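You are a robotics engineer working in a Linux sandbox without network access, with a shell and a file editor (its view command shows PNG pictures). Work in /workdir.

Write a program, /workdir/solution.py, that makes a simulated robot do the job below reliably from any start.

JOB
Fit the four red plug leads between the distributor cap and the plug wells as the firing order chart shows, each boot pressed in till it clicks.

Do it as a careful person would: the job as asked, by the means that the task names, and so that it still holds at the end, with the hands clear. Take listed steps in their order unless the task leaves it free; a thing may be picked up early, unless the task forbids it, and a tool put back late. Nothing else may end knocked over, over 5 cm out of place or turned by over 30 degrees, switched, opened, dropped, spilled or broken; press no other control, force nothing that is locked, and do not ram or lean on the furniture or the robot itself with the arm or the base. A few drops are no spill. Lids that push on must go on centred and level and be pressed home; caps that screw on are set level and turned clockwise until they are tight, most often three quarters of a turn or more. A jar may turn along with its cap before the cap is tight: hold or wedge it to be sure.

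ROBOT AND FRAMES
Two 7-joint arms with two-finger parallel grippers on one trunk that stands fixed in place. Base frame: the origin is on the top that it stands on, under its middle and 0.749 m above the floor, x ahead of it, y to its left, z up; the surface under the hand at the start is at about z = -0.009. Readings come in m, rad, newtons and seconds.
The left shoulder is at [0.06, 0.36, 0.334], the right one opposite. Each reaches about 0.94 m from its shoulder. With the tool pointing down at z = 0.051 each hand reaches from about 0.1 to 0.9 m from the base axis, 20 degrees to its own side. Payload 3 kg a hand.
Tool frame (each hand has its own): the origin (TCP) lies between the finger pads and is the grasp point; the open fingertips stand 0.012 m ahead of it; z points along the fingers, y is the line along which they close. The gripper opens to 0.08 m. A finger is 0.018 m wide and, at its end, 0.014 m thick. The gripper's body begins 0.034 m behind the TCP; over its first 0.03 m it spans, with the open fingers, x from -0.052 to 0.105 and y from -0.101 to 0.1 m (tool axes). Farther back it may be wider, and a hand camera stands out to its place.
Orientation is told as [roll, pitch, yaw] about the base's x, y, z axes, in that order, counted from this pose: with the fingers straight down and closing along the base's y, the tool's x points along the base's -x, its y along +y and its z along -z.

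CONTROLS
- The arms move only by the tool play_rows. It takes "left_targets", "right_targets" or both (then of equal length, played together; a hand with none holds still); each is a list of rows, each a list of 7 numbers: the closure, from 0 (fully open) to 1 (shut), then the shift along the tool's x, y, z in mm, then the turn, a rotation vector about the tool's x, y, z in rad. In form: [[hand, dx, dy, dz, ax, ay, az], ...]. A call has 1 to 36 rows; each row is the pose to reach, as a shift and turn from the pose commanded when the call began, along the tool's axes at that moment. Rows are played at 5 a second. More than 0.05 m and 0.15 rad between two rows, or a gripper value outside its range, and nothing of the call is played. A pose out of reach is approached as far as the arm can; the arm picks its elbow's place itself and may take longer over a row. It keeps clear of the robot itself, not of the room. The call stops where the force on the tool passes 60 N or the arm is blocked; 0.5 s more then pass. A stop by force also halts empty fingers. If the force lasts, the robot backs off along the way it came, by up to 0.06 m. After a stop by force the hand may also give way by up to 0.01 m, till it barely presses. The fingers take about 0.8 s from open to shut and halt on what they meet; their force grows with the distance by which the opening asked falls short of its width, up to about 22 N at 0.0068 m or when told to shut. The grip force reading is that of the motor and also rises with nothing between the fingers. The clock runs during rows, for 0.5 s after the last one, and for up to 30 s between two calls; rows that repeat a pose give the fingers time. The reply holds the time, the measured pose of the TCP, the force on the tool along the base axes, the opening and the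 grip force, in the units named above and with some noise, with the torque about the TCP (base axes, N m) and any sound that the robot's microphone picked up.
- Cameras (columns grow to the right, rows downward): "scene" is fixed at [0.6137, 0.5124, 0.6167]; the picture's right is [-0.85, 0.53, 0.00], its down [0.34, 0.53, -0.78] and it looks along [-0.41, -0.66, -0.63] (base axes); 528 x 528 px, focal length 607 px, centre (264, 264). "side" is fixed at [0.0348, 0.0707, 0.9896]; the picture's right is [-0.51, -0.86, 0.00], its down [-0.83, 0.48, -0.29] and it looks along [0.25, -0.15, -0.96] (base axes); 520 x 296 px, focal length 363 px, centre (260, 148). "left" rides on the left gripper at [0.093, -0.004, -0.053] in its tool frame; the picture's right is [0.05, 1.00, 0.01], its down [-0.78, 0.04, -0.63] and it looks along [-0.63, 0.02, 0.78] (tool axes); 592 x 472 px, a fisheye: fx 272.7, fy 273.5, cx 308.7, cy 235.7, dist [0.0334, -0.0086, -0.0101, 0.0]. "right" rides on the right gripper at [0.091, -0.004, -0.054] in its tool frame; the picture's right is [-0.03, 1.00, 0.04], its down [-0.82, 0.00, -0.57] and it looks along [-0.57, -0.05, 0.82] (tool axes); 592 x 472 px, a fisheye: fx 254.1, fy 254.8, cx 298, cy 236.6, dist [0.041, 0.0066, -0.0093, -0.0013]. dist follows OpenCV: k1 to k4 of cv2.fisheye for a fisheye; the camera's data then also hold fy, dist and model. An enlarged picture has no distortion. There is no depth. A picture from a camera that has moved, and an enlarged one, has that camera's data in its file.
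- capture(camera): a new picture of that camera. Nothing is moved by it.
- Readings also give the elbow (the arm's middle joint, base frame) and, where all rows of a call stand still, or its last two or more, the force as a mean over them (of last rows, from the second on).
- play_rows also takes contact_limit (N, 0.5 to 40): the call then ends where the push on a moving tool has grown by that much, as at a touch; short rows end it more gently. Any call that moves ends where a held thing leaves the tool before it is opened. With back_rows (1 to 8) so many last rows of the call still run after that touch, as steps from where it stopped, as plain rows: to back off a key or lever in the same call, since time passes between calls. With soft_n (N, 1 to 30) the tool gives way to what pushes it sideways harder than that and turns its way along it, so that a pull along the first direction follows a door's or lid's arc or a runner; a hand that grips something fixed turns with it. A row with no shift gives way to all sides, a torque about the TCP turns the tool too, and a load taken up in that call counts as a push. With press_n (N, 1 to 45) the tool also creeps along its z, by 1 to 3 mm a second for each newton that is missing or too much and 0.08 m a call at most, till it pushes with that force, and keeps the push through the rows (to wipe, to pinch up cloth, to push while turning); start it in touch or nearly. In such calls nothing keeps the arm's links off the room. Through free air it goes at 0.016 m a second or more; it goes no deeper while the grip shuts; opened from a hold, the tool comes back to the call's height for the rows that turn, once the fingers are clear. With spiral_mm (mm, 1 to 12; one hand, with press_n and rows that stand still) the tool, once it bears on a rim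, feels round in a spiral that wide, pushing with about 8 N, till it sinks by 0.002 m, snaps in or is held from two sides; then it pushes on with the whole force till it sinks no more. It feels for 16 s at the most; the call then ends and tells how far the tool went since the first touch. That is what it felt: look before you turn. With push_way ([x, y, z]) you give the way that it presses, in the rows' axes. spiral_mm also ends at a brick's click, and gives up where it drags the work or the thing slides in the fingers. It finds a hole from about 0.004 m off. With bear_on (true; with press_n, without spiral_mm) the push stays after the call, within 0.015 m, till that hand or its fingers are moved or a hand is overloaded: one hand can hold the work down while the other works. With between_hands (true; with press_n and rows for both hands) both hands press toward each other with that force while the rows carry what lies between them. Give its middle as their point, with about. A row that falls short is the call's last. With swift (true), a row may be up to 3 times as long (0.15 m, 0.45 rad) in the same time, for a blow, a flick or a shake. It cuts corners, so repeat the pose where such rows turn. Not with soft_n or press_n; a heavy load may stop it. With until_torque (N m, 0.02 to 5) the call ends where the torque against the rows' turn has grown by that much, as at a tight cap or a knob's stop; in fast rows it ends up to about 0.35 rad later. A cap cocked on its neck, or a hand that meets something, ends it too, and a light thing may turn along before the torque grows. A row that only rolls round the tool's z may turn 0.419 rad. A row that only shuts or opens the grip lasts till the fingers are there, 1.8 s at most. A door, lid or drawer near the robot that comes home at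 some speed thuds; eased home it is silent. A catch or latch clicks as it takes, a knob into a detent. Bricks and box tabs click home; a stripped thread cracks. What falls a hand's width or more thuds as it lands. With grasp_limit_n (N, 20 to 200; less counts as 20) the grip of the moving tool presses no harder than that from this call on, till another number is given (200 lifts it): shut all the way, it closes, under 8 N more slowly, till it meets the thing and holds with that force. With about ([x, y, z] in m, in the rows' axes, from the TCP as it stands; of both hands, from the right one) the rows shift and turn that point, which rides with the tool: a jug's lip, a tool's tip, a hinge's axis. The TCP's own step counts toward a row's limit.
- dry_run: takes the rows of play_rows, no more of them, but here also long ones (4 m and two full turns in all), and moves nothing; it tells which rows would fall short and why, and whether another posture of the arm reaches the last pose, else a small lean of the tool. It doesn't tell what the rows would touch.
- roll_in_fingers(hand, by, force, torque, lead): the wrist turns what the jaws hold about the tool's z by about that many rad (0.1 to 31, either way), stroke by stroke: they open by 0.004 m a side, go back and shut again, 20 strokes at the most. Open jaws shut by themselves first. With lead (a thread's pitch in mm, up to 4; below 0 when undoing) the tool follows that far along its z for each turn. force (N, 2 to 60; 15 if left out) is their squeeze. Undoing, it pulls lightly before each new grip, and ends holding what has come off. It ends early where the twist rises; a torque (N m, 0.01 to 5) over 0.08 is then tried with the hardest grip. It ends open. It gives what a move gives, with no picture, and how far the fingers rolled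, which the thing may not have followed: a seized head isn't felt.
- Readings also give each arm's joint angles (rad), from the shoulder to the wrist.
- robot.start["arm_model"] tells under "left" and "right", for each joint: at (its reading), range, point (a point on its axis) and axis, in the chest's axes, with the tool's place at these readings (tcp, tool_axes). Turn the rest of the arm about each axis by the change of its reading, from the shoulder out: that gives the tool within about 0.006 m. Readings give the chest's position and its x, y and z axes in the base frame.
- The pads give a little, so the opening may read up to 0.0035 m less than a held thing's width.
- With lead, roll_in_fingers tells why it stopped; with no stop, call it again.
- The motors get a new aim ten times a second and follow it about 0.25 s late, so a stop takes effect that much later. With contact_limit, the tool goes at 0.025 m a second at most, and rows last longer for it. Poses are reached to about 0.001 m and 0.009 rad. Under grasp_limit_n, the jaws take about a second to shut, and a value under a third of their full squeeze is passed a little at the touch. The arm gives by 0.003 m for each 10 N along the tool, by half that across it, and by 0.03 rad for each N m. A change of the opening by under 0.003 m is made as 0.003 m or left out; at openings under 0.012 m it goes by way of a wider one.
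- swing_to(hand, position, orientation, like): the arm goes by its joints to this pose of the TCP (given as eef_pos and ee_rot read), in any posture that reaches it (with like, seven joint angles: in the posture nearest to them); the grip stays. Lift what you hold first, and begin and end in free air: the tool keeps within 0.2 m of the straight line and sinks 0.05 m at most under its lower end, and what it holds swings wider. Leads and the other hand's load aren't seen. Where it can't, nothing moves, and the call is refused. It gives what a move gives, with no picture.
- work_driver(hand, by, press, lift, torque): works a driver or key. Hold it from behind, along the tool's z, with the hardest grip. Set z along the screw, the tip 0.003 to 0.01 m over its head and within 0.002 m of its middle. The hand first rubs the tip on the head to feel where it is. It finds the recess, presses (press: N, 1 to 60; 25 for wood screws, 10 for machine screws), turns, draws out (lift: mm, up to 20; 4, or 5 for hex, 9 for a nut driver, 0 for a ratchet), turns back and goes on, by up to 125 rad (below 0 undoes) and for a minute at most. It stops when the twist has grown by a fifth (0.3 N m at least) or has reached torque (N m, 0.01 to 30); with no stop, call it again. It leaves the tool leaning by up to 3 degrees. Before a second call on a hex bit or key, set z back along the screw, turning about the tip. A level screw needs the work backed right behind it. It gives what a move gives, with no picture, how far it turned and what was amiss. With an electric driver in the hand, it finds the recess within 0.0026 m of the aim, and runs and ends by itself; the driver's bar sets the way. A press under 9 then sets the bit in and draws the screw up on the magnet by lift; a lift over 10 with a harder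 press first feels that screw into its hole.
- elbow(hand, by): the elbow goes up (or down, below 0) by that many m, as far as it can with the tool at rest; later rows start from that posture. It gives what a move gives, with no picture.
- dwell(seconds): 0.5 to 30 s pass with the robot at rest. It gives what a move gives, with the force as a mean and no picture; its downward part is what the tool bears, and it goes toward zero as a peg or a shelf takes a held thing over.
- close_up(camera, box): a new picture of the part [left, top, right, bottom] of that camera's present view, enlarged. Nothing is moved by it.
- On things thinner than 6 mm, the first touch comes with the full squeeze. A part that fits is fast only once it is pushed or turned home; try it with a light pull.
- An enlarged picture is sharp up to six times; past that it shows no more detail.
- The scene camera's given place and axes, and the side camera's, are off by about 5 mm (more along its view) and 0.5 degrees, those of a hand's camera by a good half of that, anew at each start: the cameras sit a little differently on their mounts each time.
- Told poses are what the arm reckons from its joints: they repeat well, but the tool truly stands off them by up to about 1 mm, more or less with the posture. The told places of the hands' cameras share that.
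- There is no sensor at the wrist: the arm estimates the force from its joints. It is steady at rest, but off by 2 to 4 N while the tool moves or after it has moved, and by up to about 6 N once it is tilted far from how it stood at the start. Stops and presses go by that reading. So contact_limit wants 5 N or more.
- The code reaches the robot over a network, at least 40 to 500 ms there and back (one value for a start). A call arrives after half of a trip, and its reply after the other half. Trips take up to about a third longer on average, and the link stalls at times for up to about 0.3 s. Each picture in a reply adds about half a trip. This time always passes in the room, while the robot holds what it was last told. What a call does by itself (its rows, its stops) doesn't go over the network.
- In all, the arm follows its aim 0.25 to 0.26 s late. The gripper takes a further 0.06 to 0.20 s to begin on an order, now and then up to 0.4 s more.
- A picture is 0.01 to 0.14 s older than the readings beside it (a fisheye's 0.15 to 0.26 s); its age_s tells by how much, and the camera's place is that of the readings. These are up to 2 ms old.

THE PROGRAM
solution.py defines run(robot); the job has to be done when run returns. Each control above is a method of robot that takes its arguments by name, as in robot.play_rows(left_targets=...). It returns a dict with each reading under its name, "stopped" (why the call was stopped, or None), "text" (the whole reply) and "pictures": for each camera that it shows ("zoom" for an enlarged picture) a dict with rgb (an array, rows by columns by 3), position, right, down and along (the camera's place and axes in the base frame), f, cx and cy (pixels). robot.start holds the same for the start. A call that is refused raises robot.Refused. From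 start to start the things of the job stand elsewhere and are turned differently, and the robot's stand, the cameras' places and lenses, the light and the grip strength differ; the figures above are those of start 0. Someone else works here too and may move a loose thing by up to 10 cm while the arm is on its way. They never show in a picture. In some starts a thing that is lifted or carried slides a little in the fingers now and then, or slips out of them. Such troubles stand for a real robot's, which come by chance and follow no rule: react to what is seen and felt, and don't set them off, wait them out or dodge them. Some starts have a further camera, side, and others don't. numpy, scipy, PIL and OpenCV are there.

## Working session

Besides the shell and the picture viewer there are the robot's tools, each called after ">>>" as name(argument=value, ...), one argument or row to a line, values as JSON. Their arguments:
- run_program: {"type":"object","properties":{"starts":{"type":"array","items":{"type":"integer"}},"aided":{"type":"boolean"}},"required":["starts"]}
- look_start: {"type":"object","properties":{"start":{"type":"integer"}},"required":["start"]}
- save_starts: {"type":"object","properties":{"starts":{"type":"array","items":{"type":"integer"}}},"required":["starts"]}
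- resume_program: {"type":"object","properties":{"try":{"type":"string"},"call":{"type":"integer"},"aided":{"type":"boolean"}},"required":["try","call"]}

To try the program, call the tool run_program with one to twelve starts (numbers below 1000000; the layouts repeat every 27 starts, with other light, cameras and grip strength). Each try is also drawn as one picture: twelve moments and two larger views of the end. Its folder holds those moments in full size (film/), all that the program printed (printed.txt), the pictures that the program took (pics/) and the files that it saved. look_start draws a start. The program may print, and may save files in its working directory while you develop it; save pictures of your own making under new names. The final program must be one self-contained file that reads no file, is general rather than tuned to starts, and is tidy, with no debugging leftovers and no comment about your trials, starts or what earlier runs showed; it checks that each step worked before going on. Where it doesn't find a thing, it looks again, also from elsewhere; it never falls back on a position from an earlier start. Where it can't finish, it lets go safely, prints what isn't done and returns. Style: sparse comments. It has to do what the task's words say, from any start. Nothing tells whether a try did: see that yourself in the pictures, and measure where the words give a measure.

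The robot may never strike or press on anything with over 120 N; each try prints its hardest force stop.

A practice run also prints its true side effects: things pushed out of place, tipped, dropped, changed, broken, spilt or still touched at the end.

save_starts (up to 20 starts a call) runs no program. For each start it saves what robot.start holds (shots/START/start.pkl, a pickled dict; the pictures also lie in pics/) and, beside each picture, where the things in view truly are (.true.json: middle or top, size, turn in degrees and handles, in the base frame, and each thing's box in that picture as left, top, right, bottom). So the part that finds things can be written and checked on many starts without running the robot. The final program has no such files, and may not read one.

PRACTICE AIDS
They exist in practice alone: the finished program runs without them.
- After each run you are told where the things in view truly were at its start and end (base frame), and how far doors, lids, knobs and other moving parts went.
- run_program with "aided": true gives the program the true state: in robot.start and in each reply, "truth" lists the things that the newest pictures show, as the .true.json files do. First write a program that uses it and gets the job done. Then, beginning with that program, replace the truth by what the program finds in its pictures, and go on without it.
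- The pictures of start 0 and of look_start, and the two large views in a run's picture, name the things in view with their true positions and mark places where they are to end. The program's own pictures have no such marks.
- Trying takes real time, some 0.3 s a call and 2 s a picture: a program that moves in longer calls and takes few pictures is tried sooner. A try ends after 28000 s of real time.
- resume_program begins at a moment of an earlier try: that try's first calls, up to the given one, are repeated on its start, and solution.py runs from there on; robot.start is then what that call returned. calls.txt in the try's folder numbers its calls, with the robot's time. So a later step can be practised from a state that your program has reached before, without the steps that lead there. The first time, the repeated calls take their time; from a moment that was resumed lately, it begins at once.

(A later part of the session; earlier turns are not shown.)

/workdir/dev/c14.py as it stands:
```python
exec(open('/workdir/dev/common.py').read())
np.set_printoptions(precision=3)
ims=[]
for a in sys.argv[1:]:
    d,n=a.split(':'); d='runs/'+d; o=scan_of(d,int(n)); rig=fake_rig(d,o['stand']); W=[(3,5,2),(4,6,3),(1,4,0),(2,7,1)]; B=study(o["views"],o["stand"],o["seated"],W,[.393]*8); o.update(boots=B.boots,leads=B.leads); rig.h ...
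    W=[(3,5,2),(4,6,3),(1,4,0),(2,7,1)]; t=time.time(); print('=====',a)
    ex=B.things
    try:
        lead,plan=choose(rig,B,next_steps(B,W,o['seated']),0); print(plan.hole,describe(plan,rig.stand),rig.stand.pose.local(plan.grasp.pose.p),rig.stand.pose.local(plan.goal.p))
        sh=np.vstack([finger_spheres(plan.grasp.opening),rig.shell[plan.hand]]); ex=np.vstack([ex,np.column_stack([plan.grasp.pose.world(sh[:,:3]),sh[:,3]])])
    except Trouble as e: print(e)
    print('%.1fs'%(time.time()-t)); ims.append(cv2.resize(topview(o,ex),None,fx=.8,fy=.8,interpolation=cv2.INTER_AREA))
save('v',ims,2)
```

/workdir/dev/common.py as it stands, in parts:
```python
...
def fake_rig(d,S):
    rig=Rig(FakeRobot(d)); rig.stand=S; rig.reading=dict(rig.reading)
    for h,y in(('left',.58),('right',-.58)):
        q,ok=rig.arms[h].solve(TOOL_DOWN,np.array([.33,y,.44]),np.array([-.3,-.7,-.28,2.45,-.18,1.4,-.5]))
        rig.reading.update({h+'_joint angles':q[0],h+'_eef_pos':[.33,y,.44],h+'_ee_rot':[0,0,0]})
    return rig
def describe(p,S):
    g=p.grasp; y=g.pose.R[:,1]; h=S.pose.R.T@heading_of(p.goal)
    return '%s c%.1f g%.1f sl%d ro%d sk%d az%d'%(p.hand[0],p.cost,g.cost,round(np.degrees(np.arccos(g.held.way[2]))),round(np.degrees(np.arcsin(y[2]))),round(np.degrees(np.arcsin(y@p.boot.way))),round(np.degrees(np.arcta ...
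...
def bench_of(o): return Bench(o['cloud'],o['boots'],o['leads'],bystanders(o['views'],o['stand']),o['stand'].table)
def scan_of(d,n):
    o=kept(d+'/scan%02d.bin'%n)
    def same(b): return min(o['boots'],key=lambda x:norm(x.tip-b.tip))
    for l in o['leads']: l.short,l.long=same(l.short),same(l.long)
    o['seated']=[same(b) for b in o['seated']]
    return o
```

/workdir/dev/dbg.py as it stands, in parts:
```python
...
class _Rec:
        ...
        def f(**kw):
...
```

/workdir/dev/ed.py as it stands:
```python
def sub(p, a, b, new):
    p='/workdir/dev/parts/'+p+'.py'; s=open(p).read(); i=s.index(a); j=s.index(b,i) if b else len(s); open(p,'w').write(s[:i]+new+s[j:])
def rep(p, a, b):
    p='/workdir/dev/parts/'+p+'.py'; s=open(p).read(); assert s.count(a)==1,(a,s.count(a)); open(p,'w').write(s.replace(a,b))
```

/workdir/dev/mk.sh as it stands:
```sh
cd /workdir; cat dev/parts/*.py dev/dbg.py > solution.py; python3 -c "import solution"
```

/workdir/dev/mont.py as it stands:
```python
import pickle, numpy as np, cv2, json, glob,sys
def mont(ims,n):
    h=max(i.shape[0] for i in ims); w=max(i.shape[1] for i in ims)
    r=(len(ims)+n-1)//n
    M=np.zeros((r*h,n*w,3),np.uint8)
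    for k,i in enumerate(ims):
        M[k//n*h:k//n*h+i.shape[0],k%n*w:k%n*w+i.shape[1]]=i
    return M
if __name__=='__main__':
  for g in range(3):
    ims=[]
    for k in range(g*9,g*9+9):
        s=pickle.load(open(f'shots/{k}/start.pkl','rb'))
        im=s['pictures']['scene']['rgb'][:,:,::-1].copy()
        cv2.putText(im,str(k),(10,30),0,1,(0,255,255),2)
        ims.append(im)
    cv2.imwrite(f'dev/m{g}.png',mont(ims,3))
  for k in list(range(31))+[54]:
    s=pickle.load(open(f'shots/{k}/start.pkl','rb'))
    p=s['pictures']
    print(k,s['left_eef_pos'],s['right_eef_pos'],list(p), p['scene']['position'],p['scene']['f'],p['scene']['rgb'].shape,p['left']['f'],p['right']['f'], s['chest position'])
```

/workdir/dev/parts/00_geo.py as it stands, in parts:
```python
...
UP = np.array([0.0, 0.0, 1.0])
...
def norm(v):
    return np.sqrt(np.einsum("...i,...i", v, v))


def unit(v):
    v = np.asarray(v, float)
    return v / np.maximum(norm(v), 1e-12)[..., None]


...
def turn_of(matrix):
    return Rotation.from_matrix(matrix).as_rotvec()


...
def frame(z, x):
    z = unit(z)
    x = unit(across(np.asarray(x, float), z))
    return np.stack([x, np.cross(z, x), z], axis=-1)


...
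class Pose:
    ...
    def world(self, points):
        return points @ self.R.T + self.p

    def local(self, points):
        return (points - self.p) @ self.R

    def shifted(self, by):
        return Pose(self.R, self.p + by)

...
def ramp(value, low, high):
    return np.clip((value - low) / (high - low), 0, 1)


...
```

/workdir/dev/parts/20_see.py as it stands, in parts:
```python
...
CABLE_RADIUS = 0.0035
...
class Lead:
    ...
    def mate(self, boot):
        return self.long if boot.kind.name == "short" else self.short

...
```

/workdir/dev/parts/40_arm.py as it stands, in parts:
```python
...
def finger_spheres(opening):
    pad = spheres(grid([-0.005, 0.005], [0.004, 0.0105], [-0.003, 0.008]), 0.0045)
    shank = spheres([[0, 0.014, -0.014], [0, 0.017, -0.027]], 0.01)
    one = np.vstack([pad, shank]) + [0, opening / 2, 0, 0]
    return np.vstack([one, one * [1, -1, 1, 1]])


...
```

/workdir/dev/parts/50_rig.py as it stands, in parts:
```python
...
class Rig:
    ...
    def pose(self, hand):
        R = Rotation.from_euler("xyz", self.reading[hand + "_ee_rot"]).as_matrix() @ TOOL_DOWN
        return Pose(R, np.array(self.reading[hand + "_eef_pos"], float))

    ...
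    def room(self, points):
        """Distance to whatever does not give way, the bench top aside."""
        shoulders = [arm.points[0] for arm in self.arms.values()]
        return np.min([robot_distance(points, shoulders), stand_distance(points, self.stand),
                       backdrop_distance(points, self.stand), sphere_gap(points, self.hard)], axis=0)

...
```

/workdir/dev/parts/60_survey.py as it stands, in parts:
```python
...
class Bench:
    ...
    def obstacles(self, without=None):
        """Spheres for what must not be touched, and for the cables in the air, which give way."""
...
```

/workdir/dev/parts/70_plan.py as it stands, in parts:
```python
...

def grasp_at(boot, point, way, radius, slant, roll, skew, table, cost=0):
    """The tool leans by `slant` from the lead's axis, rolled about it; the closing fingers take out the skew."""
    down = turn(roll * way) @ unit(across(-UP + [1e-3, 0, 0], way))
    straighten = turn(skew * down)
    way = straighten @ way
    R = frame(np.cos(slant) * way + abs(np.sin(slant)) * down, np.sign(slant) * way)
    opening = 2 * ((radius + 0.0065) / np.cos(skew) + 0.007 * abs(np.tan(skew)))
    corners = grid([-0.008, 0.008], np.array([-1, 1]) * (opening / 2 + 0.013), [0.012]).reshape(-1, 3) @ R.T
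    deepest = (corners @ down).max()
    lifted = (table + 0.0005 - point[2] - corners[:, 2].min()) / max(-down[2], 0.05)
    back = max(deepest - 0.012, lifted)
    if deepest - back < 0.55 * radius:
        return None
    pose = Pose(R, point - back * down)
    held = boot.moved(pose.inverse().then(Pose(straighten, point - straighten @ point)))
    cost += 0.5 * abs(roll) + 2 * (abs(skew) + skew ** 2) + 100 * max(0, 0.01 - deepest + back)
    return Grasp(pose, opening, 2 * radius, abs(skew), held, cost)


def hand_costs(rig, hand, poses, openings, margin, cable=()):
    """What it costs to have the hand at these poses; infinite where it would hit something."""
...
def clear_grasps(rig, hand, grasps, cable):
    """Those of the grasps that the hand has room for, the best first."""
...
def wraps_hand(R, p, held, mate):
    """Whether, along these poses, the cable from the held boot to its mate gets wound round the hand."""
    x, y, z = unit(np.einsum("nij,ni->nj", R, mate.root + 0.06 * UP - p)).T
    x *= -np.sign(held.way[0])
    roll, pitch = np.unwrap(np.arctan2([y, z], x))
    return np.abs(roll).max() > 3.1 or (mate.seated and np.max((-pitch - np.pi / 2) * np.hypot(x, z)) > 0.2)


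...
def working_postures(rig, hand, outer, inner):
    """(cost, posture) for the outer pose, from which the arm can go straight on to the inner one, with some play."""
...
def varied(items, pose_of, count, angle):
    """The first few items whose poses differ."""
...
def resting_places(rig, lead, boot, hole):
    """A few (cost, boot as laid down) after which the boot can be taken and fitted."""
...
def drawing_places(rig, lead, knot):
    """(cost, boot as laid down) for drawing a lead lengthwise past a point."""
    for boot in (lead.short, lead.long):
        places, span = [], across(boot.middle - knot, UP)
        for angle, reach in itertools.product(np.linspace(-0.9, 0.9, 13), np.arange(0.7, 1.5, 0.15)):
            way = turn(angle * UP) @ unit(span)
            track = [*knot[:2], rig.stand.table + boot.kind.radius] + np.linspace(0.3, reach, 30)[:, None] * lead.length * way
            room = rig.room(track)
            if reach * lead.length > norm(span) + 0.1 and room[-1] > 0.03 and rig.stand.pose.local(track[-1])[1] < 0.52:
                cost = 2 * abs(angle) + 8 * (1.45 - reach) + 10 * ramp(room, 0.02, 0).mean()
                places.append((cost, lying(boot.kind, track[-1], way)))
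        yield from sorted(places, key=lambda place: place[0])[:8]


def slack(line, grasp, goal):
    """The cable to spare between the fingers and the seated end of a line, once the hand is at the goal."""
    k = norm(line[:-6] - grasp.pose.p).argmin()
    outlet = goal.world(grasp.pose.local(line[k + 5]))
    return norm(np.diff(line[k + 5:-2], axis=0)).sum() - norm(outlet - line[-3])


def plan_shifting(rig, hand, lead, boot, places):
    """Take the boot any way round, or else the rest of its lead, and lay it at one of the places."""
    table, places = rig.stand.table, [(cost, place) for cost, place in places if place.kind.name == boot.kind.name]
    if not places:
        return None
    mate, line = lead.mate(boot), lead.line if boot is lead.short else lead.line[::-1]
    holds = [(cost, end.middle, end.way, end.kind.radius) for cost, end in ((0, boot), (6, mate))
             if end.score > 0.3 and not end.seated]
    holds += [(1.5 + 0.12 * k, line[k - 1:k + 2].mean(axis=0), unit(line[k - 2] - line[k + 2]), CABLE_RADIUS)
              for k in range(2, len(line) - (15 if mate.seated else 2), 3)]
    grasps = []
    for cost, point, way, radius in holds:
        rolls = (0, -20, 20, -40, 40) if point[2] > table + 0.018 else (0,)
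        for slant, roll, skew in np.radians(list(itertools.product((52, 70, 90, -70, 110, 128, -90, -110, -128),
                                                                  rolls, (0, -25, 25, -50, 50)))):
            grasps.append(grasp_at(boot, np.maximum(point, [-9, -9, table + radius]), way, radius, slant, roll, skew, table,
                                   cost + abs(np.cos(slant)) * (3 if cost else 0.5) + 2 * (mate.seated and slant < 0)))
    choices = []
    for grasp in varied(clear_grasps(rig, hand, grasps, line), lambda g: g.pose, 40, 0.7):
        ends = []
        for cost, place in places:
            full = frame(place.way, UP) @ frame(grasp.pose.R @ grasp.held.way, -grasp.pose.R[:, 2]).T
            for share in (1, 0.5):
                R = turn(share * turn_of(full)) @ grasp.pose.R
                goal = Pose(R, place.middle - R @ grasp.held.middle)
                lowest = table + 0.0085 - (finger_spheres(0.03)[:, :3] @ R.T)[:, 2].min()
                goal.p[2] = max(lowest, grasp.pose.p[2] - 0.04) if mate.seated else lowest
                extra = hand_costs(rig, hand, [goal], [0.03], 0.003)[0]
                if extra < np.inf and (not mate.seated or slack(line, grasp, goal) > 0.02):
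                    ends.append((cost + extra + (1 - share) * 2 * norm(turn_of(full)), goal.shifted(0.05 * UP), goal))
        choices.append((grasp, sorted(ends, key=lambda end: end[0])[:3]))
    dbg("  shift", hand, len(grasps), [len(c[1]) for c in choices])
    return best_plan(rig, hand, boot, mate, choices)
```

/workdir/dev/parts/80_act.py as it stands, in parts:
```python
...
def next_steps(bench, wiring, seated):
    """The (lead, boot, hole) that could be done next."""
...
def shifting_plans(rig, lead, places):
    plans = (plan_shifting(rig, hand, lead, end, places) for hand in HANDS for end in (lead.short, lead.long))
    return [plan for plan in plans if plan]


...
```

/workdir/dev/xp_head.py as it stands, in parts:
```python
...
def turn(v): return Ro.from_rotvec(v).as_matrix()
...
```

```bash
cd /workdir && python3 dev/c14.py 033_start81:8 2>&1 | grep -v '  plan' | cut -c1-200 | head -20; cat > dev/f2.py <<'E'
exec(open('/workdir/dev/common.py').read())
np.set_printoptions(precision=3)
d,n=sys.argv[1].split(':'); d='runs/'+d; o=scan_of(d,int(n)); rig=fake_rig(d,o['stand']); W=[(3,5,2),(4,6,3),(1,4,0),(2,7,1)]; B=bench_of(o)
def dbg(*a): pass
lead,boot,hole=next_steps(B,W,o['seated'])[0]; rig.hard,rig.soft=B.obstacles(lead)
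places=resting_places(rig,lead,boot,hole)
bp=best_plan
def best_plan(rig,hand,boot,mate,choices,hole=None):
    if hand=='left':
      for g,e in choices[:22]:
        print(hand,rig.stand.pose.local(g.pose.p),'k',norm(lead.line[::-1]-g.pose.p).argmin(),'c%.1f'%g.cost,'sk%d'%np.degrees(g.skew),'ends',len(e),'post',len(working_postures(rig,hand,g.above,g.pose)),'wrap',wraps_hand(g.pose.R[None],g.pose.p[None],g.held,mate),[int(wraps_hand(x[2].R[None],x[2].p[None],g.held,mate)) for x in e])
    return bp(rig,hand,boot,mate,choices,hole)
print([describe(p,rig.stand) for p in shifting_plans(rig,lead,places)])
E
python3 dev/f2.py 033_start81:8 | head -40
```

```text
links [[0.1, 0.55, 0.55, 0.55], [0.55, 0.09, 0.55, 0.55], [0.55, 0.55, 0.15, 0.55], [0.55, 0.55, 0.55, 0.02]]
links []
===== 033_start81:8
   place [-0.26 -0.09  0.01] long 0.0 3.1
   place [-0.26 -0.03  0.01] long 1.0 3.3
   place [-0.22  0.39  0.01] long 1.8 2.8
  shift left 1980 [0, 0, 0, 0, 0, 0, 0, 0, 0, 0, 0, 0, 0, 0, 0, 0, 0, 0, 0, 0, 0, 0, 0, 0, 0, 1, 0, 0]
  shift right 1980 [0, 0, 0, 0, 0, 0, 0, 0, 0, 0, 0, 0, 0, 0, 0, 0, 0, 0, 0, 0, 0, 0, 0, 0, 1, 0, 0, 0]
no way to take the next boot
13.9s
left [0.049 0.171 0.089] k 26 c5.8 sk0 ends 0 post 6 wrap False []
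left [0.057 0.157 0.129] k 32 c6.1 sk0 ends 0 post 11 wrap True []
left [0.032 0.17  0.072] k 23 c7.7 sk0 ends 0 post 12 wrap False []
left [0.049 0.171 0.089] k 26 c7.8 sk0 ends 0 post 6 wrap False []
left [0.057 0.157 0.129] k 32 c8.1 sk0 ends 0 post 11 wrap True []
left [0.057 0.17  0.111] k 29 c8.2 sk25 ends 0 post 11 wrap True []
left [0.049 0.171 0.089] k 26 c8.2 sk50 ends 0 post 9 wrap True []
left [0.058 0.159 0.131] k 32 c8.4 sk25 ends 0 post 10 wrap True []
left [0.057 0.17  0.11 ] k 29 c9.5 sk50 ends 0 post 4 wrap True []
left [0.049 0.171 0.089] k 26 c9.7 sk50 ends 0 post 5 wrap False []
left [0.032 0.17  0.072] k 23 c9.7 sk0 ends 0 post 11 wrap False []
left [0.057 0.17  0.111] k 29 c9.8 sk25 ends 0 post 10 wrap False []
left [0.057 0.159 0.131] k 32 c9.8 sk25 ends 0 post 12 wrap True []
left [0.047 0.171 0.09 ] k 26 c10.0 sk25 ends 0 post 10 wrap True []
left [0.058 0.158 0.131] k 32 c10.1 sk25 ends 0 post 12 wrap True []
left [0.049 0.171 0.089] k 26 c10.2 sk50 ends 0 post 11 wrap True []
left [0.034 0.169 0.071] k 23 c10.7 sk50 ends 0 post 5 wrap True []
left [0.057 0.157 0.129] k 32 c11.0 sk50 ends 0 post 12 wrap True []
left [0.057 0.17  0.11 ] k 29 c11.2 sk0 ends 0 post 7 wrap True []
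left [0.057 0.17  0.11 ] k 29 c11.3 sk50 ends 0 post 2 wrap True []
left [0.057 0.17  0.11 ] k 29 c11.3 sk50 ends 0 post 8 wrap True []
left [0.049 0.171 0.089] k 26 c11.7 sk50 ends 0 post 8 wrap False []
[]
```

```bash
cd /workdir && cat > dev/f3.py <<'E'
exec(open('/workdir/dev/common.py').read())
np.set_printoptions(precision=1)
d,n=sys.argv[1].split(':'); d='runs/'+d; o=scan_of(d,int(n)); rig=fake_rig(d,o['stand']); W=[(3,5,2),(4,6,3),(1,4,0),(2,7,1)]; B=bench_of(o)
lead,boot,hole=next_steps(B,W,o['seated'])[0]; rig.hard,rig.soft=B.obstacles(lead); S=rig.stand
print(S.scale,S.pose.local(S.holes)[[0,4]]*100, S.pose.local(boot.middle)*100)
for slant in (52,70,90,110,128,-90):
  for roll in (0,-8,8,-15,15):
    row=[]
    for skew in (0,-25,25,-50,50):
        g=grasp_at(boot,boot.middle,boot.way,boot.kind.radius,*np.radians([slant,roll,skew]),S.table)
        if not g: row.append('   --    '); continue
        sh=rig.shell['left']; b=g.pose.world(sh[:,:3]); f=finger_spheres(g.opening); t=g.pose.world(f[:,:3])
        row.append('%4.0f/%-4.0f'%(1000*(np.minimum(rig.room(b),b[:,2]-S.table)-sh[:,3]).min(),1000*(rig.room(t)-f[:,3]).min()))
    if slant in (70,90): print(slant,roll,*row)
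E
python3 dev/f3.py 033_start81:8; sed -n '/^def stand_distance/,/^def backdrop/p' dev/parts/45_room.py;  sed -n '/^def hand_spheres/,$p' dev/parts/40_arm.py | head -16
```

```text
1.002018911490216 [[ 0.  -0.1  6.1]
 [-2.1 12.5  7.8]] [-7.7  2.9  1. ]
70 0  -13/-4    -15/-3    -19/-4    -14/-1    -20/-4  
70 -8  -20/-4    -23/-4      --      -20/-4      --    
70 8   -1/3       --       -9/1       --      -11/-0  
70 -15    --        --        --        --        --    
70 15    --        --        --        --        --    
90 0  -15/-5    -11/-4    -16/-5    -17/-1    -16/-4  
90 -8    --        --        --      -18/-5      --    
90 8    --        --        --        --       -6/0   
90 -15    --        --        --        --        --    
90 15    --        --        --        --        --    
def stand_distance(points, stand):
    p = stand.pose.local(points) / stand.scale
    cap = TOWERS[:, :2].mean(axis=0)
    d = [box_distance(p, [-0.057, -0.19, -1], [0.057, 0.19, 0.005]),
         box_distance(p, [-0.034, -0.175, -1], [0.034, 0.027, 0.0615]),
         box_distance(p, [-0.017, 0.1, -1], [0.017, 0.177, 0.043]),
         post_distance(p, cap, 0.048, 0.045), post_distance(p, cap, 0.044, 0.061)]
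    d += [post_distance(p, tower[:2], 0.008, 0.0785) for tower in TOWERS]
    return np.min(d, axis=0) * stand.scale


def backdrop_distance(points, stand):
def hand_spheres(lens):
    """The gripper's body, its camera and the flange, in tool axes."""
    camera = lens + [-0.003, 0, -0.017]
    return np.vstack([
        spheres(grid([-0.009, 0.009], np.linspace(-0.091, 0.091, 13), [-0.046]), 0.012),
        spheres(grid([0], np.linspace(-0.082, 0.082, 7), [-0.068, -0.092]), 0.024),
        spheres(grid([-0.043], [-0.008, 0.008], [-0.054, -0.073]), 0.011),
        spheres(camera, 0.022),
        spheres(np.linspace(camera, [0.028, 0, -0.093], 4)[1:], 0.012),
        spheres([[0, 0.068, -0.13], [0, -0.068, -0.13]], 0.028),
        spheres(grid([0], [0], [-0.135, -0.175, -0.215, -0.255]), 0.05)])


class Arm:
    """Kinematics of one arm, for many postures at once."""
```

```bash
cd /workdir && python3 - <<'E'
exec(open('dev/ed.py').read())
rep('70_plan','def grasp_at(boot, point, way, radius, slant, roll, skew, table, cost=0):','def grasp_at(boot, point, way, radius, slant, roll, skew, table, cost=0, overlap=0.55):')
rep('70_plan','if deepest - back < 0.55 * radius:','if deepest - back < max(overlap * radius, 0.0019):')
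rep('70_plan','if point[2] > table + 0.018 else (0,)','if point[2] > table + 0.018 else (0, -12, 12)')
rep('70_plan','''            grasps.append(grasp_at(boot, np.maximum(point, [-9, -9, table + radius]), way, radius, slant, roll, skew, table,
                                   cost + abs(np.cos(slant)) * (3 if cost else 0.5) + 2 * (mate.seated and slant < 0)))
''','''            extra = abs(np.cos(slant)) * (3 if cost else 0.5) + 2 * (mate.seated and slant < 0)
            grasps.append(grasp_at(boot, np.maximum(point, [-9, -9, table + radius]), way, radius, slant, roll, skew, table,
                                   cost + extra, overlap=0.3))
''')
rep('70_plan','10 * ramp(room, 0.02, 0).mean()','10 * ramp(room, 0.07, 0).mean()')
sub('70_plan','            for share in (1, 0.5):','        choices.append((grasp, sorted(ends','''            for share, progress in ((1, 1), (0.5, 1), (0.5, 0.5), (0.2, 0.35)):
                R = turn(share * turn_of(full)) @ grasp.pose.R
                goal = Pose(R, progress * (place.middle - R @ grasp.held.middle) + (1 - progress) * grasp.pose.p)
                lowest = table + 0.0085 - (finger_spheres(0.03)[:, :3] @ R.T)[:, 2].min()
                goal.p[2] = max(lowest, grasp.pose.p[2] - 0.04) if mate.seated else lowest
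                extra = hand_costs(rig, hand, [goal], [0.03], 0.003)[0] + (1 - share) * 2 * norm(turn_of(full))
                if extra < np.inf and (not mate.seated or slack(line, grasp, goal) > 0.02):
                    ends.append((cost + extra + 16 * (1 - progress), goal.shifted(0.05 * UP), goal))
''')
E
python3 dev/c14.py 033_start81:8 033_start81:9 033_start81:4 033_start81:13 033_start81:1 033_start162:6 033_start162:8 033_start137:7 033_start137:4 026_start81:9 026_start20:1 2>&1 | grep -E '^(=====|None|[0-9] |no |[0-9.]*s$)' | paste - - - | head -30;  python3 dev/f2.py 033_start81:8 | (head -6; tail -1)
```

```text
===== 033_start81:8	None l c7.5 g1.5 sl70 ro-12 sk0 az-101 [-0.08   0.028  0.02 ] [-0.261 -0.09   0.02 ]	17.2s
===== 033_start81:9	None r c9.7 g5.3 sl129 ro24 sk0 az-53 [0.061 0.162 0.168] [-0.056  0.229  0.128]	17.9s
===== 033_start81:4	None l c8.2 g2.4 sl87 ro-27 sk-4 az-14 [-0.166 -0.109  0.067] [-0.227 -0.07   0.027]	22.6s
===== 033_start81:13	None l c13.2 g4.4 sl71 ro-18 sk13 az-11 [-0.059 -0.045  0.18 ] [-0.119  0.053  0.14 ]	27.8s
===== 033_start81:1	None l c4.5 g0.8 sl110 ro0 sk0 az-86 [-0.111  0.143  0.015] [-0.139  0.515  0.018]	21.7s
===== 033_start162:6	None l c4.1 g0.6 sl110 ro0 sk0 az-83 [-0.118  0.141  0.015] [-0.14   0.511  0.018]	23.5s
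===== 033_start162:8	None l c9.4 g3.1 sl88 ro12 sk-11 az-101 [-0.075  0.167  0.018] [-0.233  0.014  0.017]	52.6s
===== 033_start137:7	None l c8.9 g4.4 sl91 ro0 sk10 az-94 [-0.251  0.007  0.013] [-0.173  0.075  0.017]	19.1s
===== 033_start137:4	None r c7.5 g2.1 sl90 ro1 sk25 az73 [-0.08   0.229  0.013] [-0.08   0.3    0.017]	43.6s
===== 026_start81:9	None r c10.2 g5.7 sl64 ro-34 sk-39 az-144 [-0.064  0.079  0.031] [-0.16  -0.048  0.025]	17.5s
===== 026_start20:1	None l c8.7 g3.4 sl109 ro10 sk-36 az60 [-0.147 -0.016  0.027] [-0.215  0.022  0.021]	36.7s
left [-0.08   0.028  0.02 ] k 0 c1.5 sk0 ends 3 post 10 wrap False [0, 0, 0]
left [-0.08   0.028  0.02 ] k 0 c3.5 sk0 ends 3 post 10 wrap False [0, 0, 0]
left [-0.079  0.028  0.019] k 0 c4.7 sk50 ends 3 post 0 wrap False [0, 0, 0]
left [0.049 0.171 0.089] k 26 c5.8 sk0 ends 0 post 5 wrap False []
left [0.057 0.157 0.129] k 32 c6.1 sk0 ends 0 post 12 wrap True []
left [-0.079  0.028  0.019] k 0 c6.3 sk50 ends 3 post 5 wrap False [0, 0, 0]
```

```bash
cd /workdir && python3 - <<'E'
exec(open('dev/ed.py').read())
sub('70_plan','def plan_shifting(',None,'''def laying_options(rig, hand, grasp, places, line, tethered):
    """(cost, outer pose, goal) of the best ways to lay a held boot at one of the places, or part of the way there."""
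    costs, goals = [], []
    for (cost, place), (share, progress) in itertools.product(places, ((1, 1), (0.5, 1), (0.5, 0.5), (0.2, 0.35))):
        spin = turn_of(frame(place.way, UP) @ frame(grasp.pose.R @ grasp.held.way, -grasp.pose.R[:, 2]).T)
        R = turn(share * spin) @ grasp.pose.R
        goal = Pose(R, progress * (place.middle - R @ grasp.held.middle) + (1 - progress) * grasp.pose.p)
        lowest = rig.stand.table + 0.0085 - (finger_spheres(0.03)[:, :3] @ R.T)[:, 2].min()
        goal.p[2] = max(lowest, grasp.pose.p[2] - 0.04) if tethered else lowest
        taut = tethered and slack(line, grasp, goal) < 0.02
        costs.append(np.inf if taut else cost + 2 * (1 - share) * norm(spin) + 16 * (1 - progress))
        goals.append(goal)
    costs = costs + hand_costs(rig, hand, goals, [0.03] * len(goals), 0.003)
    return [(costs[k], goals[k].shifted(0.05 * UP), goals[k]) for k in np.argsort(costs)[:3] if costs[k] < np.inf]


def plan_shifting(rig, hand, lead, boot, places):
    """Take the boot any way round, or else the rest of its lead, and lay it at one of the places."""
    table, places = rig.stand.table, [(cost, place) for cost, place in places if place.kind.name == boot.kind.name]
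    if not places:
        return None
    mate, line = lead.mate(boot), lead.line if boot is lead.short else lead.line[::-1]
    holds = [(cost, end.middle, end.way, end.kind.radius) for cost, end in ((0, boot), (6, mate))
             if end.score > 0.3 and not end.seated]
    holds += [(1.5 + 0.12 * k, line[k - 1:k + 2].mean(axis=0), unit(line[k - 2] - line[k + 2]), CABLE_RADIUS)
              for k in range(2, len(line) - (15 if mate.seated else 2), 3)]
    grasps = []
    for cost, point, way, radius in holds:
        rolls = (0, -20, 20, -40, 40) if point[2] > table + 0.018 else (0, -12, 12)
        for slant, roll, skew in np.radians(list(itertools.product((52, 70, 90, -70, 110, 128, -90, -110, -128),
                                                                  rolls, (0, -25, 25, -50, 50)))):
            extra = abs(np.cos(slant)) * (3 if cost else 0.5) + 2 * (mate.seated and slant < 0)
            grasps.append(grasp_at(boot, np.maximum(point, [-9, -9, table + radius]), way, radius, slant, roll, skew, table,
                                   cost + extra, overlap=0.3))
    choices = ((grasp, laying_options(rig, hand, grasp, places, line, mate.seated))
               for grasp in varied(clear_grasps(rig, hand, grasps, line), lambda g: g.pose, 40, 0.7))
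    return best_plan(rig, hand, boot, mate, choices)
''')
E
python3 dev/c14.py 033_start81:8 033_start81:9 033_start81:4 033_start81:13 033_start81:1 033_start162:8 033_start137:7 033_start137:4 026_start81:9 026_start20:1 024_start65:7 2>&1 | grep -E '^(=====|None|[0-9] |no |[0-9.]*s$|Trace|.*Error)' | paste - - - | head -30
```

```text
===== 033_start81:8	None l c7.5 g1.5 sl70 ro-12 sk0 az-101 [-0.08   0.028  0.02 ] [-0.261 -0.09   0.02 ]	18.2s
===== 033_start81:9	None r c9.7 g5.3 sl129 ro24 sk0 az-53 [0.061 0.162 0.168] [-0.056  0.229  0.128]	18.0s
===== 033_start81:4	None l c8.2 g2.4 sl87 ro-27 sk-4 az-14 [-0.166 -0.109  0.067] [-0.227 -0.07   0.027]	21.1s
===== 033_start81:13	None l c13.2 g4.4 sl71 ro-18 sk13 az-11 [-0.059 -0.045  0.18 ] [-0.119  0.053  0.14 ]	25.8s
===== 033_start81:1	None l c4.5 g0.8 sl110 ro0 sk0 az-86 [-0.111  0.143  0.015] [-0.139  0.515  0.018]	14.4s
===== 033_start162:8	None l c9.4 g3.1 sl88 ro12 sk-11 az-101 [-0.075  0.167  0.018] [-0.233  0.014  0.017]	46.3s
===== 033_start137:7	None l c8.9 g4.4 sl91 ro0 sk10 az-94 [-0.251  0.007  0.013] [-0.173  0.075  0.017]	17.3s
===== 033_start137:4	None r c7.5 g2.1 sl90 ro1 sk25 az73 [-0.08   0.229  0.013] [-0.08   0.3    0.017]	39.8s
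===== 026_start81:9	None r c10.2 g5.7 sl64 ro-34 sk-39 az-144 [-0.064  0.079  0.031] [-0.16  -0.048  0.025]	16.3s
===== 026_start20:1	None l c8.7 g3.4 sl109 ro10 sk-36 az60 [-0.147 -0.016  0.027] [-0.215  0.022  0.021]	34.2s
===== 024_start65:7	None l c9.0 g2.4 sl86 ro-27 sk-8 az-115 [-0.131 -0.144  0.085] [-0.126 -0.151  0.045]	22.4s
```

```bash
cd /workdir && python3 - <<'E'
exec(open('dev/ed.py').read())
rep('70_plan','+ 2 * (mate.seated and slant < 0)','+ mate.seated * ((slant < 0) + 1.5 * (cost > 0))')
E
python3 dev/c14.py 033_start81:4 033_start81:13 033_start162:10 024_start65:7 2>&1 | grep -E '^(=====|None|[0-9] |no |[0-9.]*s$|Trace|.*Error)' | paste - - - | head -30; sh dev/mk.sh; rm -rf runs/017_* runs/020_*
```

```text
===== 033_start81:4	None l c9.7 g3.9 sl87 ro-27 sk-4 az-14 [-0.166 -0.109  0.067] [-0.227 -0.07   0.027]	22.1s
===== 033_start81:13	None l c13.7 g6.7 sl59 ro0 sk-1 az-144 [-0.09  -0.1    0.145] [-0.143 -0.006  0.105]	26.2s
===== 033_start162:10	None l c10.3 g5.7 sl87 ro25 sk10 az-144 [-0.154 -0.102  0.117] [-0.165 -0.029  0.077]	17.9s
===== 024_start65:7	None l c9.4 g1.9 sl70 ro28 sk0 az-135 [-0.16  -0.183  0.037] [-0.26  -0.15   0.018]	23.1s
```

>>> run_program(
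  starts=[189,136,138,139,140,141],
  aided=true,
)

```text
start 189: the program ran to its end; ended at 1202 s after 631 calls; force stops 0; side effects: none; picture: runs/034_start189/film.png
truly, at the start (base frame, m): plug lead middle [0.203, -0.009, -0.004]; short lead boot middle [0.225, 0.207, -0.001], turned -6.0 degrees; long lead boot middle [0.178, -0.238, 0.001], turned -6.0 degrees; plug lead middle [0.219, -0.115, -0.004]; short lead boot middle [0.254, 0.1, -0.001], turned -9.0 degrees; long lead boot middle [0.181, -0.342, 0.001], turned -9.0 degrees; plug lead middle [0.278, -0.188, 0.0]; short lead boot middle [0.29, 0.027, -0.001], turned 176.0 degrees; long lead boot middle [0.296, -0.414, 0.001], turned 13.0 degrees; plug lead middle [0.305, -0.027, 0.002]; short lead boot middle [0.367, 0.18, -0.001], turned 162.0 degrees; long lead boot middle [0.283, -0.254, 0.002], turned 2.0 degrees; firing order chart middle [0.591, -0.137, 0.121], turned -103.0 degrees; shimmed tappet middle [0.419, -0.525, 0.004], turned -53.0 degrees; shimmed tappet middle [0.305, -0.536, 0.004], turned -110.0 degrees; camshaft middle [0.295, -0.616, 0.034], turned 171.0 degrees
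truly, at the end (base frame, m): plug lead middle [0.408, -0.173, 0.176]; short lead boot middle [0.438, -0.057, 0.08], turned 8.0 degrees; long lead boot middle [0.38, -0.28, 0.056], turned 69.0 degrees; plug lead middle [0.421, -0.128, 0.176]; short lead boot middle [0.445, -0.016, 0.08], turned -2.0 degrees; long lead boot middle [0.388, -0.232, 0.056], turned 86.0 degrees; plug lead middle [0.394, -0.112, 0.188]; short lead boot middle [0.397, -0.049, 0.08], turned -138.0 degrees; long lead boot middle [0.396, -0.184, 0.056], turned -28.0 degrees; plug lead middle [0.409, -0.078, 0.187]; short lead boot middle [0.404, -0.008, 0.08], turned -87.0 degrees; long lead boot middle [0.404, -0.137, 0.056], turned -171.0 degrees; camshaft middle [0.295, -0.616, 0.034], turned 171.0 degrees; shimmed tappet middle [0.305, -0.536, 0.004], turned -110.0 degrees; shimmed tappet middle [0.419, -0.525, 0.004], turned -53.0 degrees
All four leads are fitted.

start 136: the program ran to its end; ended at 1047 s after 588 calls; force stops 0; side effects: none; picture: runs/034_start136/film.png
truly, at the start (base frame, m): plug lead middle [0.169, 0.145, 0.001]; short lead boot middle [0.19, 0.361, 0.004], turned -6.0 degrees; long lead boot middle [0.143, -0.084, 0.006], turned -6.0 degrees; plug lead middle [0.271, 0.138, 0.004]; short lead boot middle [0.335, 0.346, 0.004], turned -19.0 degrees; long lead boot middle [0.205, -0.083, 0.006], turned -27.0 degrees; plug lead middle [0.251, 0.028, 0.001]; short lead boot middle [0.226, 0.243, 0.004], turned 4.0 degrees; long lead boot middle [0.277, -0.199, 0.006], turned 3.0 degrees; plug lead middle [0.329, -0.003, 0.001]; short lead boot middle [0.337, 0.214, 0.004], turned -2.0 degrees; long lead boot middle [0.318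, -0.233, 0.006], turned -2.0 degrees; firing order chart middle [0.625, 0.2, 0.134], turned -75.0 degrees; shimmed tappet middle [0.496, -0.342, 0.009], turned -124.0 degrees; shimmed tappet middle [0.432, -0.29, 0.009], turned -40.0 degrees; camshaft middle [0.408, -0.429, 0.036], turned -178.0 degrees
truly, at the end (base frame, m): plug lead middle [0.416, 0.077, 0.192]; short lead boot middle [0.403, 0.147, 0.085], turned 52.0 degrees; long lead boot middle [0.427, 0.014, 0.062], turned 91.0 degrees; plug lead middle [0.443, 0.075, 0.182]; short lead boot middle [0.443, 0.189, 0.085], turned 60.0 degrees; long lead boot middle [0.428, -0.034, 0.062], turned 161.0 degrees; plug lead middle [0.436, 0.027, 0.181]; short lead boot middle [0.444, 0.148, 0.085], turned 60.0 degrees; long lead boot middle [0.43, -0.083, 0.062], turned 140.0 degrees; plug lead middle [0.418, 0.121, 0.193]; short lead boot middle [0.402, 0.189, 0.085], turned -46.0 degrees; long lead boot middle [0.426, 0.062, 0.062], turned -149.0 degrees; camshaft middle [0.408, -0.429, 0.036], turned -178.0 degrees
All four leads are fitted.

start 138: the program ran to its end; ended at 1417 s after 678 calls; force stops 0; side effects: none; picture: runs/034_start138/film.png
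truly, at the start (base frame, m): plug lead middle [0.162, -0.103, 0.003]; short lead boot middle [0.137, 0.115, 0.005], turned 6.0 degrees; long lead boot middle [0.187, -0.335, 0.008], turned 6.0 degrees; plug lead middle [0.239, 0.092, 0.005]; short lead boot middle [0.247, 0.311, 0.005], turned 0.0 degrees; long lead boot middle [0.194, -0.136, 0.008], turned -28.0 degrees; plug lead middle [0.237, -0.062, 0.003]; short lead boot middle [0.189, 0.152, 0.005], turned 13.0 degrees; long lead boot middle [0.287, -0.289, 0.008], turned 12.0 degrees; plug lead middle [0.31, -0.086, 0.003]; short lead boot middle [0.268, 0.13, 0.005], turned 11.0 degrees; long lead boot middle [0.353, -0.315, 0.008], turned 11.0 degrees; camshaft middle [0.486, -0.475, 0.036], turned -165.0 degrees; shimmed tappet middle [0.515, -0.326, 0.01], turned -67.0 degrees; shimmed tappet middle [0.474, -0.372, 0.01], turned -93.0 degrees; firing order chart middle [0.616, 0.0, 0.134], turned -83.0 degrees
truly, at the end (base frame, m): plug lead middle [0.372, 0.07, 0.202]; short lead boot middle [0.336, 0.136, 0.094], turned 65.0 degrees; long lead boot middle [0.393, 0.008, 0.068], turned -177.0 degrees; plug lead middle [0.403, 0.024, 0.188]; short lead boot middle [0.38, 0.147, 0.094], turned 61.0 degrees; long lead boot middle [0.419, -0.094, 0.068], turned 123.0 degrees; plug lead middle [0.412, -0.017, 0.128]; short lead boot middle [0.391, 0.103, 0.094], turned 59.0 degrees; long lead boot middle [0.432, -0.145, 0.068], turned 153.0 degrees; plug lead middle [0.382, 0.02, 0.201]; short lead boot middle [0.347, 0.092, 0.094], turned 15.0 degrees; long lead boot middle [0.406, -0.043, 0.068], turned 139.0 degrees
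Looking again: the lead was lost while lifting it.
All four leads are fitted.

start 139: the program ran to its end; ended at 1264 s after 702 calls; force stops 0; side effects: none; picture: runs/034_start139/film.png
truly, at the start (base frame, m): plug lead middle [0.155, 0.024, -0.002]; short lead boot middle [0.128, 0.242, 0.001], turned 7.0 degrees; long lead boot middle [0.182, -0.208, 0.003], turned 7.0 degrees; plug lead middle [0.198, 0.142, -0.002]; short lead boot middle [0.167, 0.359, 0.001], turned 8.0 degrees; long lead boot middle [0.231, -0.09, 0.003], turned 8.0 degrees; plug lead middle [0.252, 0.015, -0.002]; short lead boot middle [0.234, 0.234, 0.001], turned 5.0 degrees; long lead boot middle [0.27, -0.218, 0.003], turned 5.0 degrees; plug lead middle [0.305, 0.031, -0.002]; short lead boot middle [0.293, 0.251, 0.001], turned 3.0 degrees; long lead boot middle [0.317, -0.203, 0.003], turned 3.0 degrees; firing order chart middle [0.611, -0.007, 0.119], turned -81.0 degrees; shimmed tappet middle [0.485, -0.396, 0.007], turned -53.0 degrees; shimmed tappet middle [0.42, -0.33, 0.007], turned -67.0 degrees
truly, at the end (base frame, m): plug lead middle [0.391, 0.083, 0.2]; short lead boot middle [0.369, 0.156, 0.092], turned 62.0 degrees; long lead boot middle [0.398, 0.016, 0.065], turned 166.0 degrees; plug lead middle [0.39, 0.034, 0.198]; short lead boot middle [0.371, 0.11, 0.091], turned 53.0 degrees; long lead boot middle [0.401, -0.038, 0.065], turned 160.0 degrees; plug lead middle [0.414, -0.021, 0.184]; short lead boot middle [0.417, 0.111, 0.091], turned 52.0 degrees; long lead boot middle [0.405, -0.144, 0.065], turned 158.0 degrees; plug lead middle [0.418, 0.03, 0.187]; short lead boot middle [0.415, 0.157, 0.091], turned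 -45.0 degrees; long lead boot middle [0.403, -0.091, 0.065], turned -143.0 degrees; camshaft middle [0.389, -0.476, 0.03], turned -177.0 degrees
Looking again: the lead was lost while lifting it.
Looking again: a pose was out of reach.
All four leads are fitted.

start 140: the program ran to its end; ended at 954 s after 519 calls; force stops 0; side effects: none; picture: runs/034_start140/film.png
truly, at the start (base frame, m): plug lead middle [0.168, 0.008, 0.003]; short lead boot middle [0.119, 0.22, 0.005], turned 13.0 degrees; long lead boot middle [0.218, -0.217, 0.007], turned 13.0 degrees; plug lead middle [0.239, -0.018, 0.003]; short lead boot middle [0.187, 0.193, 0.005], turned 14.0 degrees; long lead boot middle [0.294, -0.243, 0.007], turned 14.0 degrees; plug lead middle [0.291, -0.039, 0.003]; short lead boot middle [0.238, 0.173, 0.005], turned 14.0 degrees; long lead boot middle [0.346, -0.263, 0.007], turned 14.0 degrees; plug lead middle [0.322, 0.074, 0.003]; short lead boot middle [0.275, 0.287, 0.005], turned 12.0 degrees; long lead boot middle [0.369, -0.152, 0.007], turned 12.0 degrees; firing order chart middle [0.64, -0.04, 0.136], turned -83.0 degrees; shimmed tappet middle [0.592, -0.384, 0.011], turned -87.0 degrees; camshaft middle [0.511, -0.486, 0.038], turned -166.0 degrees; shimmed tappet middle [0.477, -0.413, 0.011], turned -100.0 degrees
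truly, at the end (base frame, m): plug lead middle [0.411, 0.012, 0.196]; short lead boot middle [0.38, 0.077, 0.088], turned 49.0 degrees; long lead boot middle [0.434, -0.05, 0.065], turned -146.0 degrees; plug lead middle [0.442, -0.031, 0.183]; short lead boot middle [0.422, 0.087, 0.088], turned 25.0 degrees; long lead boot middle [0.457, -0.145, 0.064], turned 156.0 degrees; plug lead middle [0.403, 0.053, 0.194]; short lead boot middle [0.37, 0.118, 0.088], turned 60.0 degrees; long lead boot middle [0.422, -0.003, 0.064], turned 86.0 degrees; plug lead middle [0.436, 0.014, 0.186]; short lead boot middle [0.412, 0.128, 0.088], turned -33.0 degrees; long lead boot middle [0.446, -0.098, 0.064], turned -104.0 degrees
All four leads are fitted.

start 141: the program ran to its end; ended at 1016 s after 545 calls; force stops 0; side effects: none; picture: runs/034_start141/film.png
truly, at the start (base frame, m): plug lead middle [0.223, -0.161, -0.005]; short lead boot middle [0.145, 0.044, -0.002], turned 21.0 degrees; long lead boot middle [0.305, -0.379, 0.0], turned 21.0 degrees; plug lead middle [0.245, -0.043, -0.005]; short lead boot middle [0.191, 0.169, -0.002], turned 14.0 degrees; long lead boot middle [0.302, -0.269, 0.0], turned 14.0 degrees; plug lead middle [0.256, 0.056, -0.005]; short lead boot middle [0.188, 0.264, -0.002], turned 18.0 degrees; long lead boot middle [0.328, -0.166, 0.0], turned 18.0 degrees; plug lead middle [0.352, -0.074, -0.005]; short lead boot middle [0.278, 0.133, -0.002], turned 19.0 degrees; long lead boot middle [0.429, -0.294, 0.0], turned 19.0 degrees; shimmed tappet middle [0.573, -0.328, 0.003], turned -25.0 degrees; firing order chart middle [0.654, -0.016, 0.126], turned -73.0 degrees; camshaft middle [0.51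, -0.499, 0.032], turned -167.0 degrees; shimmed tappet middle [0.498, -0.425, 0.003], turned -81.0 degrees
truly, at the end (base frame, m): plug lead middle [0.414, 0.045, 0.194]; short lead boot middle [0.38, 0.115, 0.085], turned -32.0 degrees; long lead boot middle [0.432, -0.015, 0.06], turned 162.0 degrees; plug lead middle [0.452, -0.046, 0.179]; short lead boot middle [0.434, 0.08, 0.085], turned 23.0 degrees; long lead boot middle [0.466, -0.167, 0.06], turned 138.0 degrees; plug lead middle [0.447, 0.0, 0.182]; short lead boot middle [0.424, 0.124, 0.085], turned -29.0 degrees; long lead boot middle [0.455, -0.116, 0.06], turned -126.0 degrees; plug lead middle [0.419, -0.002, 0.193]; short lead boot middle [0.39, 0.071, 0.085], turned 57.0 degrees; long lead boot middle [0.443, -0.065, 0.06], turned 119.0 degrees
All four leads are fitted.
```

```bash
cd /workdir && python3 dev/sum.py 034_start138 034_start139 | cut -c1-170 | head -40; for d in runs/034*; do awk -v d=$d '/^PLAN/{p=$2" "$3} /heard:.*thud/{print d, p, $1,$2,$3,$5,$6,$7,$12,$13}' $d/dbg.txt; done | head; grep -h -E "out of reach|left the tool" runs/034*/dbg.txt | cut -c1-330 | head; grep -c REFUSED runs/0*/dbg.txt | grep -v ':0' | tr '\n' ' '
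```

```text
== 034_start138
0) llllssss -- -- -- --* | h5 s (-6,32,0) r c4.5 g1.3 sl64 ro-8 sk0 az22 #56 H1(.33,-1mm,-6°) P27!
1) llllsss 5- --* -- --* | h2 l (-14,-7,4) r c2.9 g0.8 sl57 ro30 sk0 az45 #110 P39!
2) lllsss 52 -- -- -- | h6 s (-16,18,0) r c3.9 g0.6 sl57 ro0 sk0 az22 #165 P21!
3) lllss 52 6- -- --* | h3 l (-12,-17,3) l c3.5 g0.9 sl50 ro-10 sk15 az70 #223 P45!
4) llss 52 63 -- -- | h- s (-22,16,0) r c4.6 g0.2 sl90 ro0 sk0 az79 #282
5) llss 52 63 -- -- | h4 s (-15,21,0) r c3.3 g1.0 sl64 ro0 sk0 az28 #323 P27!
6) lls 52 63 4- --* | h0 l (-13,-10,4) r c3.1 g0.5 sl50 ro-30 sk0 az0 #382 ref P33!
7) ls 52 63 40 -- | h- s (-9,14,0) r c11.3 g6.6 sl87 ro-5 sk57 az92 #448
8) ls 52 63 40 -- | h7 s (-18,20,0) r c3.5 g0.9 sl64 ro0 sk0 az22 #499 T:the lead was lost while lifting it
9) ls 52 63 40 -- | h7 s (-17,20,0) r c5.4 g3.0 sl64 ro-1 sk-15 az22 #540 P27!
10) l 52 63 40 7- | h1 l (-11,-20,3) r c3.8 g0.4 sl50 ro11 sk0 az6 #596 P27!
11)  52 63 40 71
cpu 299 rssMB 518
== 034_start139
0) llllssss -- -- -- -- | h5 s (-9,23,0) l c5.2 g1.6 sl64 ro0 sk15 az-70 #55 P!
1) llllsss 5- -- -- -- | h2 l (-5,-15,4) l c4.2 g2.0 sl64 ro-27 sk-15 az-36 #108 H1(.07,1mm,-2°) P!
2) lllsss 52 -- -- -- | h6 s (-15,22,0) r c3.3 g0.9 sl64 ro0 sk0 az28 #162 T:the lead was lost while lifting it
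3) lllsss 52 -- -- -- | h6 s (-15,22,0) r c5.7 g3.4 sl64 ro0 sk0 az28 #202 P!
4) lllss 52 6- -- -- | h3 l (-10,-17,4) l c3.4 g0.4 sl57 ro0 sk0 az70 #258 P!
5) llss 52 63 -- -- | h4 s (-26,23,0) r c6.8 g2.1 sl50 ro0 sk-15 az45 #310 T:a pose was out of reach
6) llss 52 63 -- -- | h- s (-25,23,0) r c8.1 g2.7 sl88 ro0 sk3 az86 #343
7) llss 52 63 -- --* | h4 s (-14,24,0) r c4.2 g0.6 sl57 ro0 sk0 az36 #385 P!
8) lls 52 63 4- -- | h0 l (-11,-12,4) r c2.9 g0.3 sl50 ro-22 sk0 az12 #444 H2(.23,0mm,8°) P P!
9) ls 52 63 40 -- | h- l (-17,-8,1) l c9.7 g2.2 sl70 ro-11 sk25 az-96 #524
10) ls 52 63 40 -- | h7 s (-20,20,0) r c4.1 g1.0 sl64 ro0 sk0 az28 #579 P!
11) l 52 63 40 7- | h1 l (-14,-16,4) r c3.5 g0.7 sl50 ro-31 sk0 az6 #638 P!
12)  52 63 40 71
cpu 331 rssMB 541
#512 play_rows right 1084.8 [0.1652, 0.1597, 0.0445] F [-0.2, 0.1, -0.8] w 0.0 q [-0.09  1.37  1.16  2.29 -1.87  0.69 -2.78]  stopped in row 7 (right hand): the held thing left the tool; the commanded pose is now the measured one
#177 play_rows right 324.1 [0.2321, 0.2271, 0.066] F [0.9, 0.8, 0.6] w 0.0 q [ 0.05  1.27  1.15  2.07 -1.78  0.64 -2.55]  stopped in row 13 (right hand): the held thing left the tool; the commanded pose is now the measured one
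#319 play_rows right 578.7 [0.1286, 0.235, 0.0235] F [1.7, 1.4, 1.8] w 0.0353 q [ 0.36  1.12  0.96  2.09 -2.48  0.56 -1.47]  right hand out of reach, approached as far as the arm can: row 2 (row 2: the arm would meet the robot's body; short by 0.005 m and 0.0 rad)
TROUBLE a pose was out of reach
runs/021_start48/dbg.txt:1 runs/021_start53/dbg.txt:6 runs/023_start58/dbg.txt:1 runs/024_start67/dbg.txt:1 runs/025_start73/dbg.txt:3 runs/026_start135/dbg.txt:2 runs/026_start20/dbg.txt:6 runs/033_start137/dbg.txt:7 runs/034_start138/dbg.txt:1 runs/034_start140/dbg.txt:1 
```

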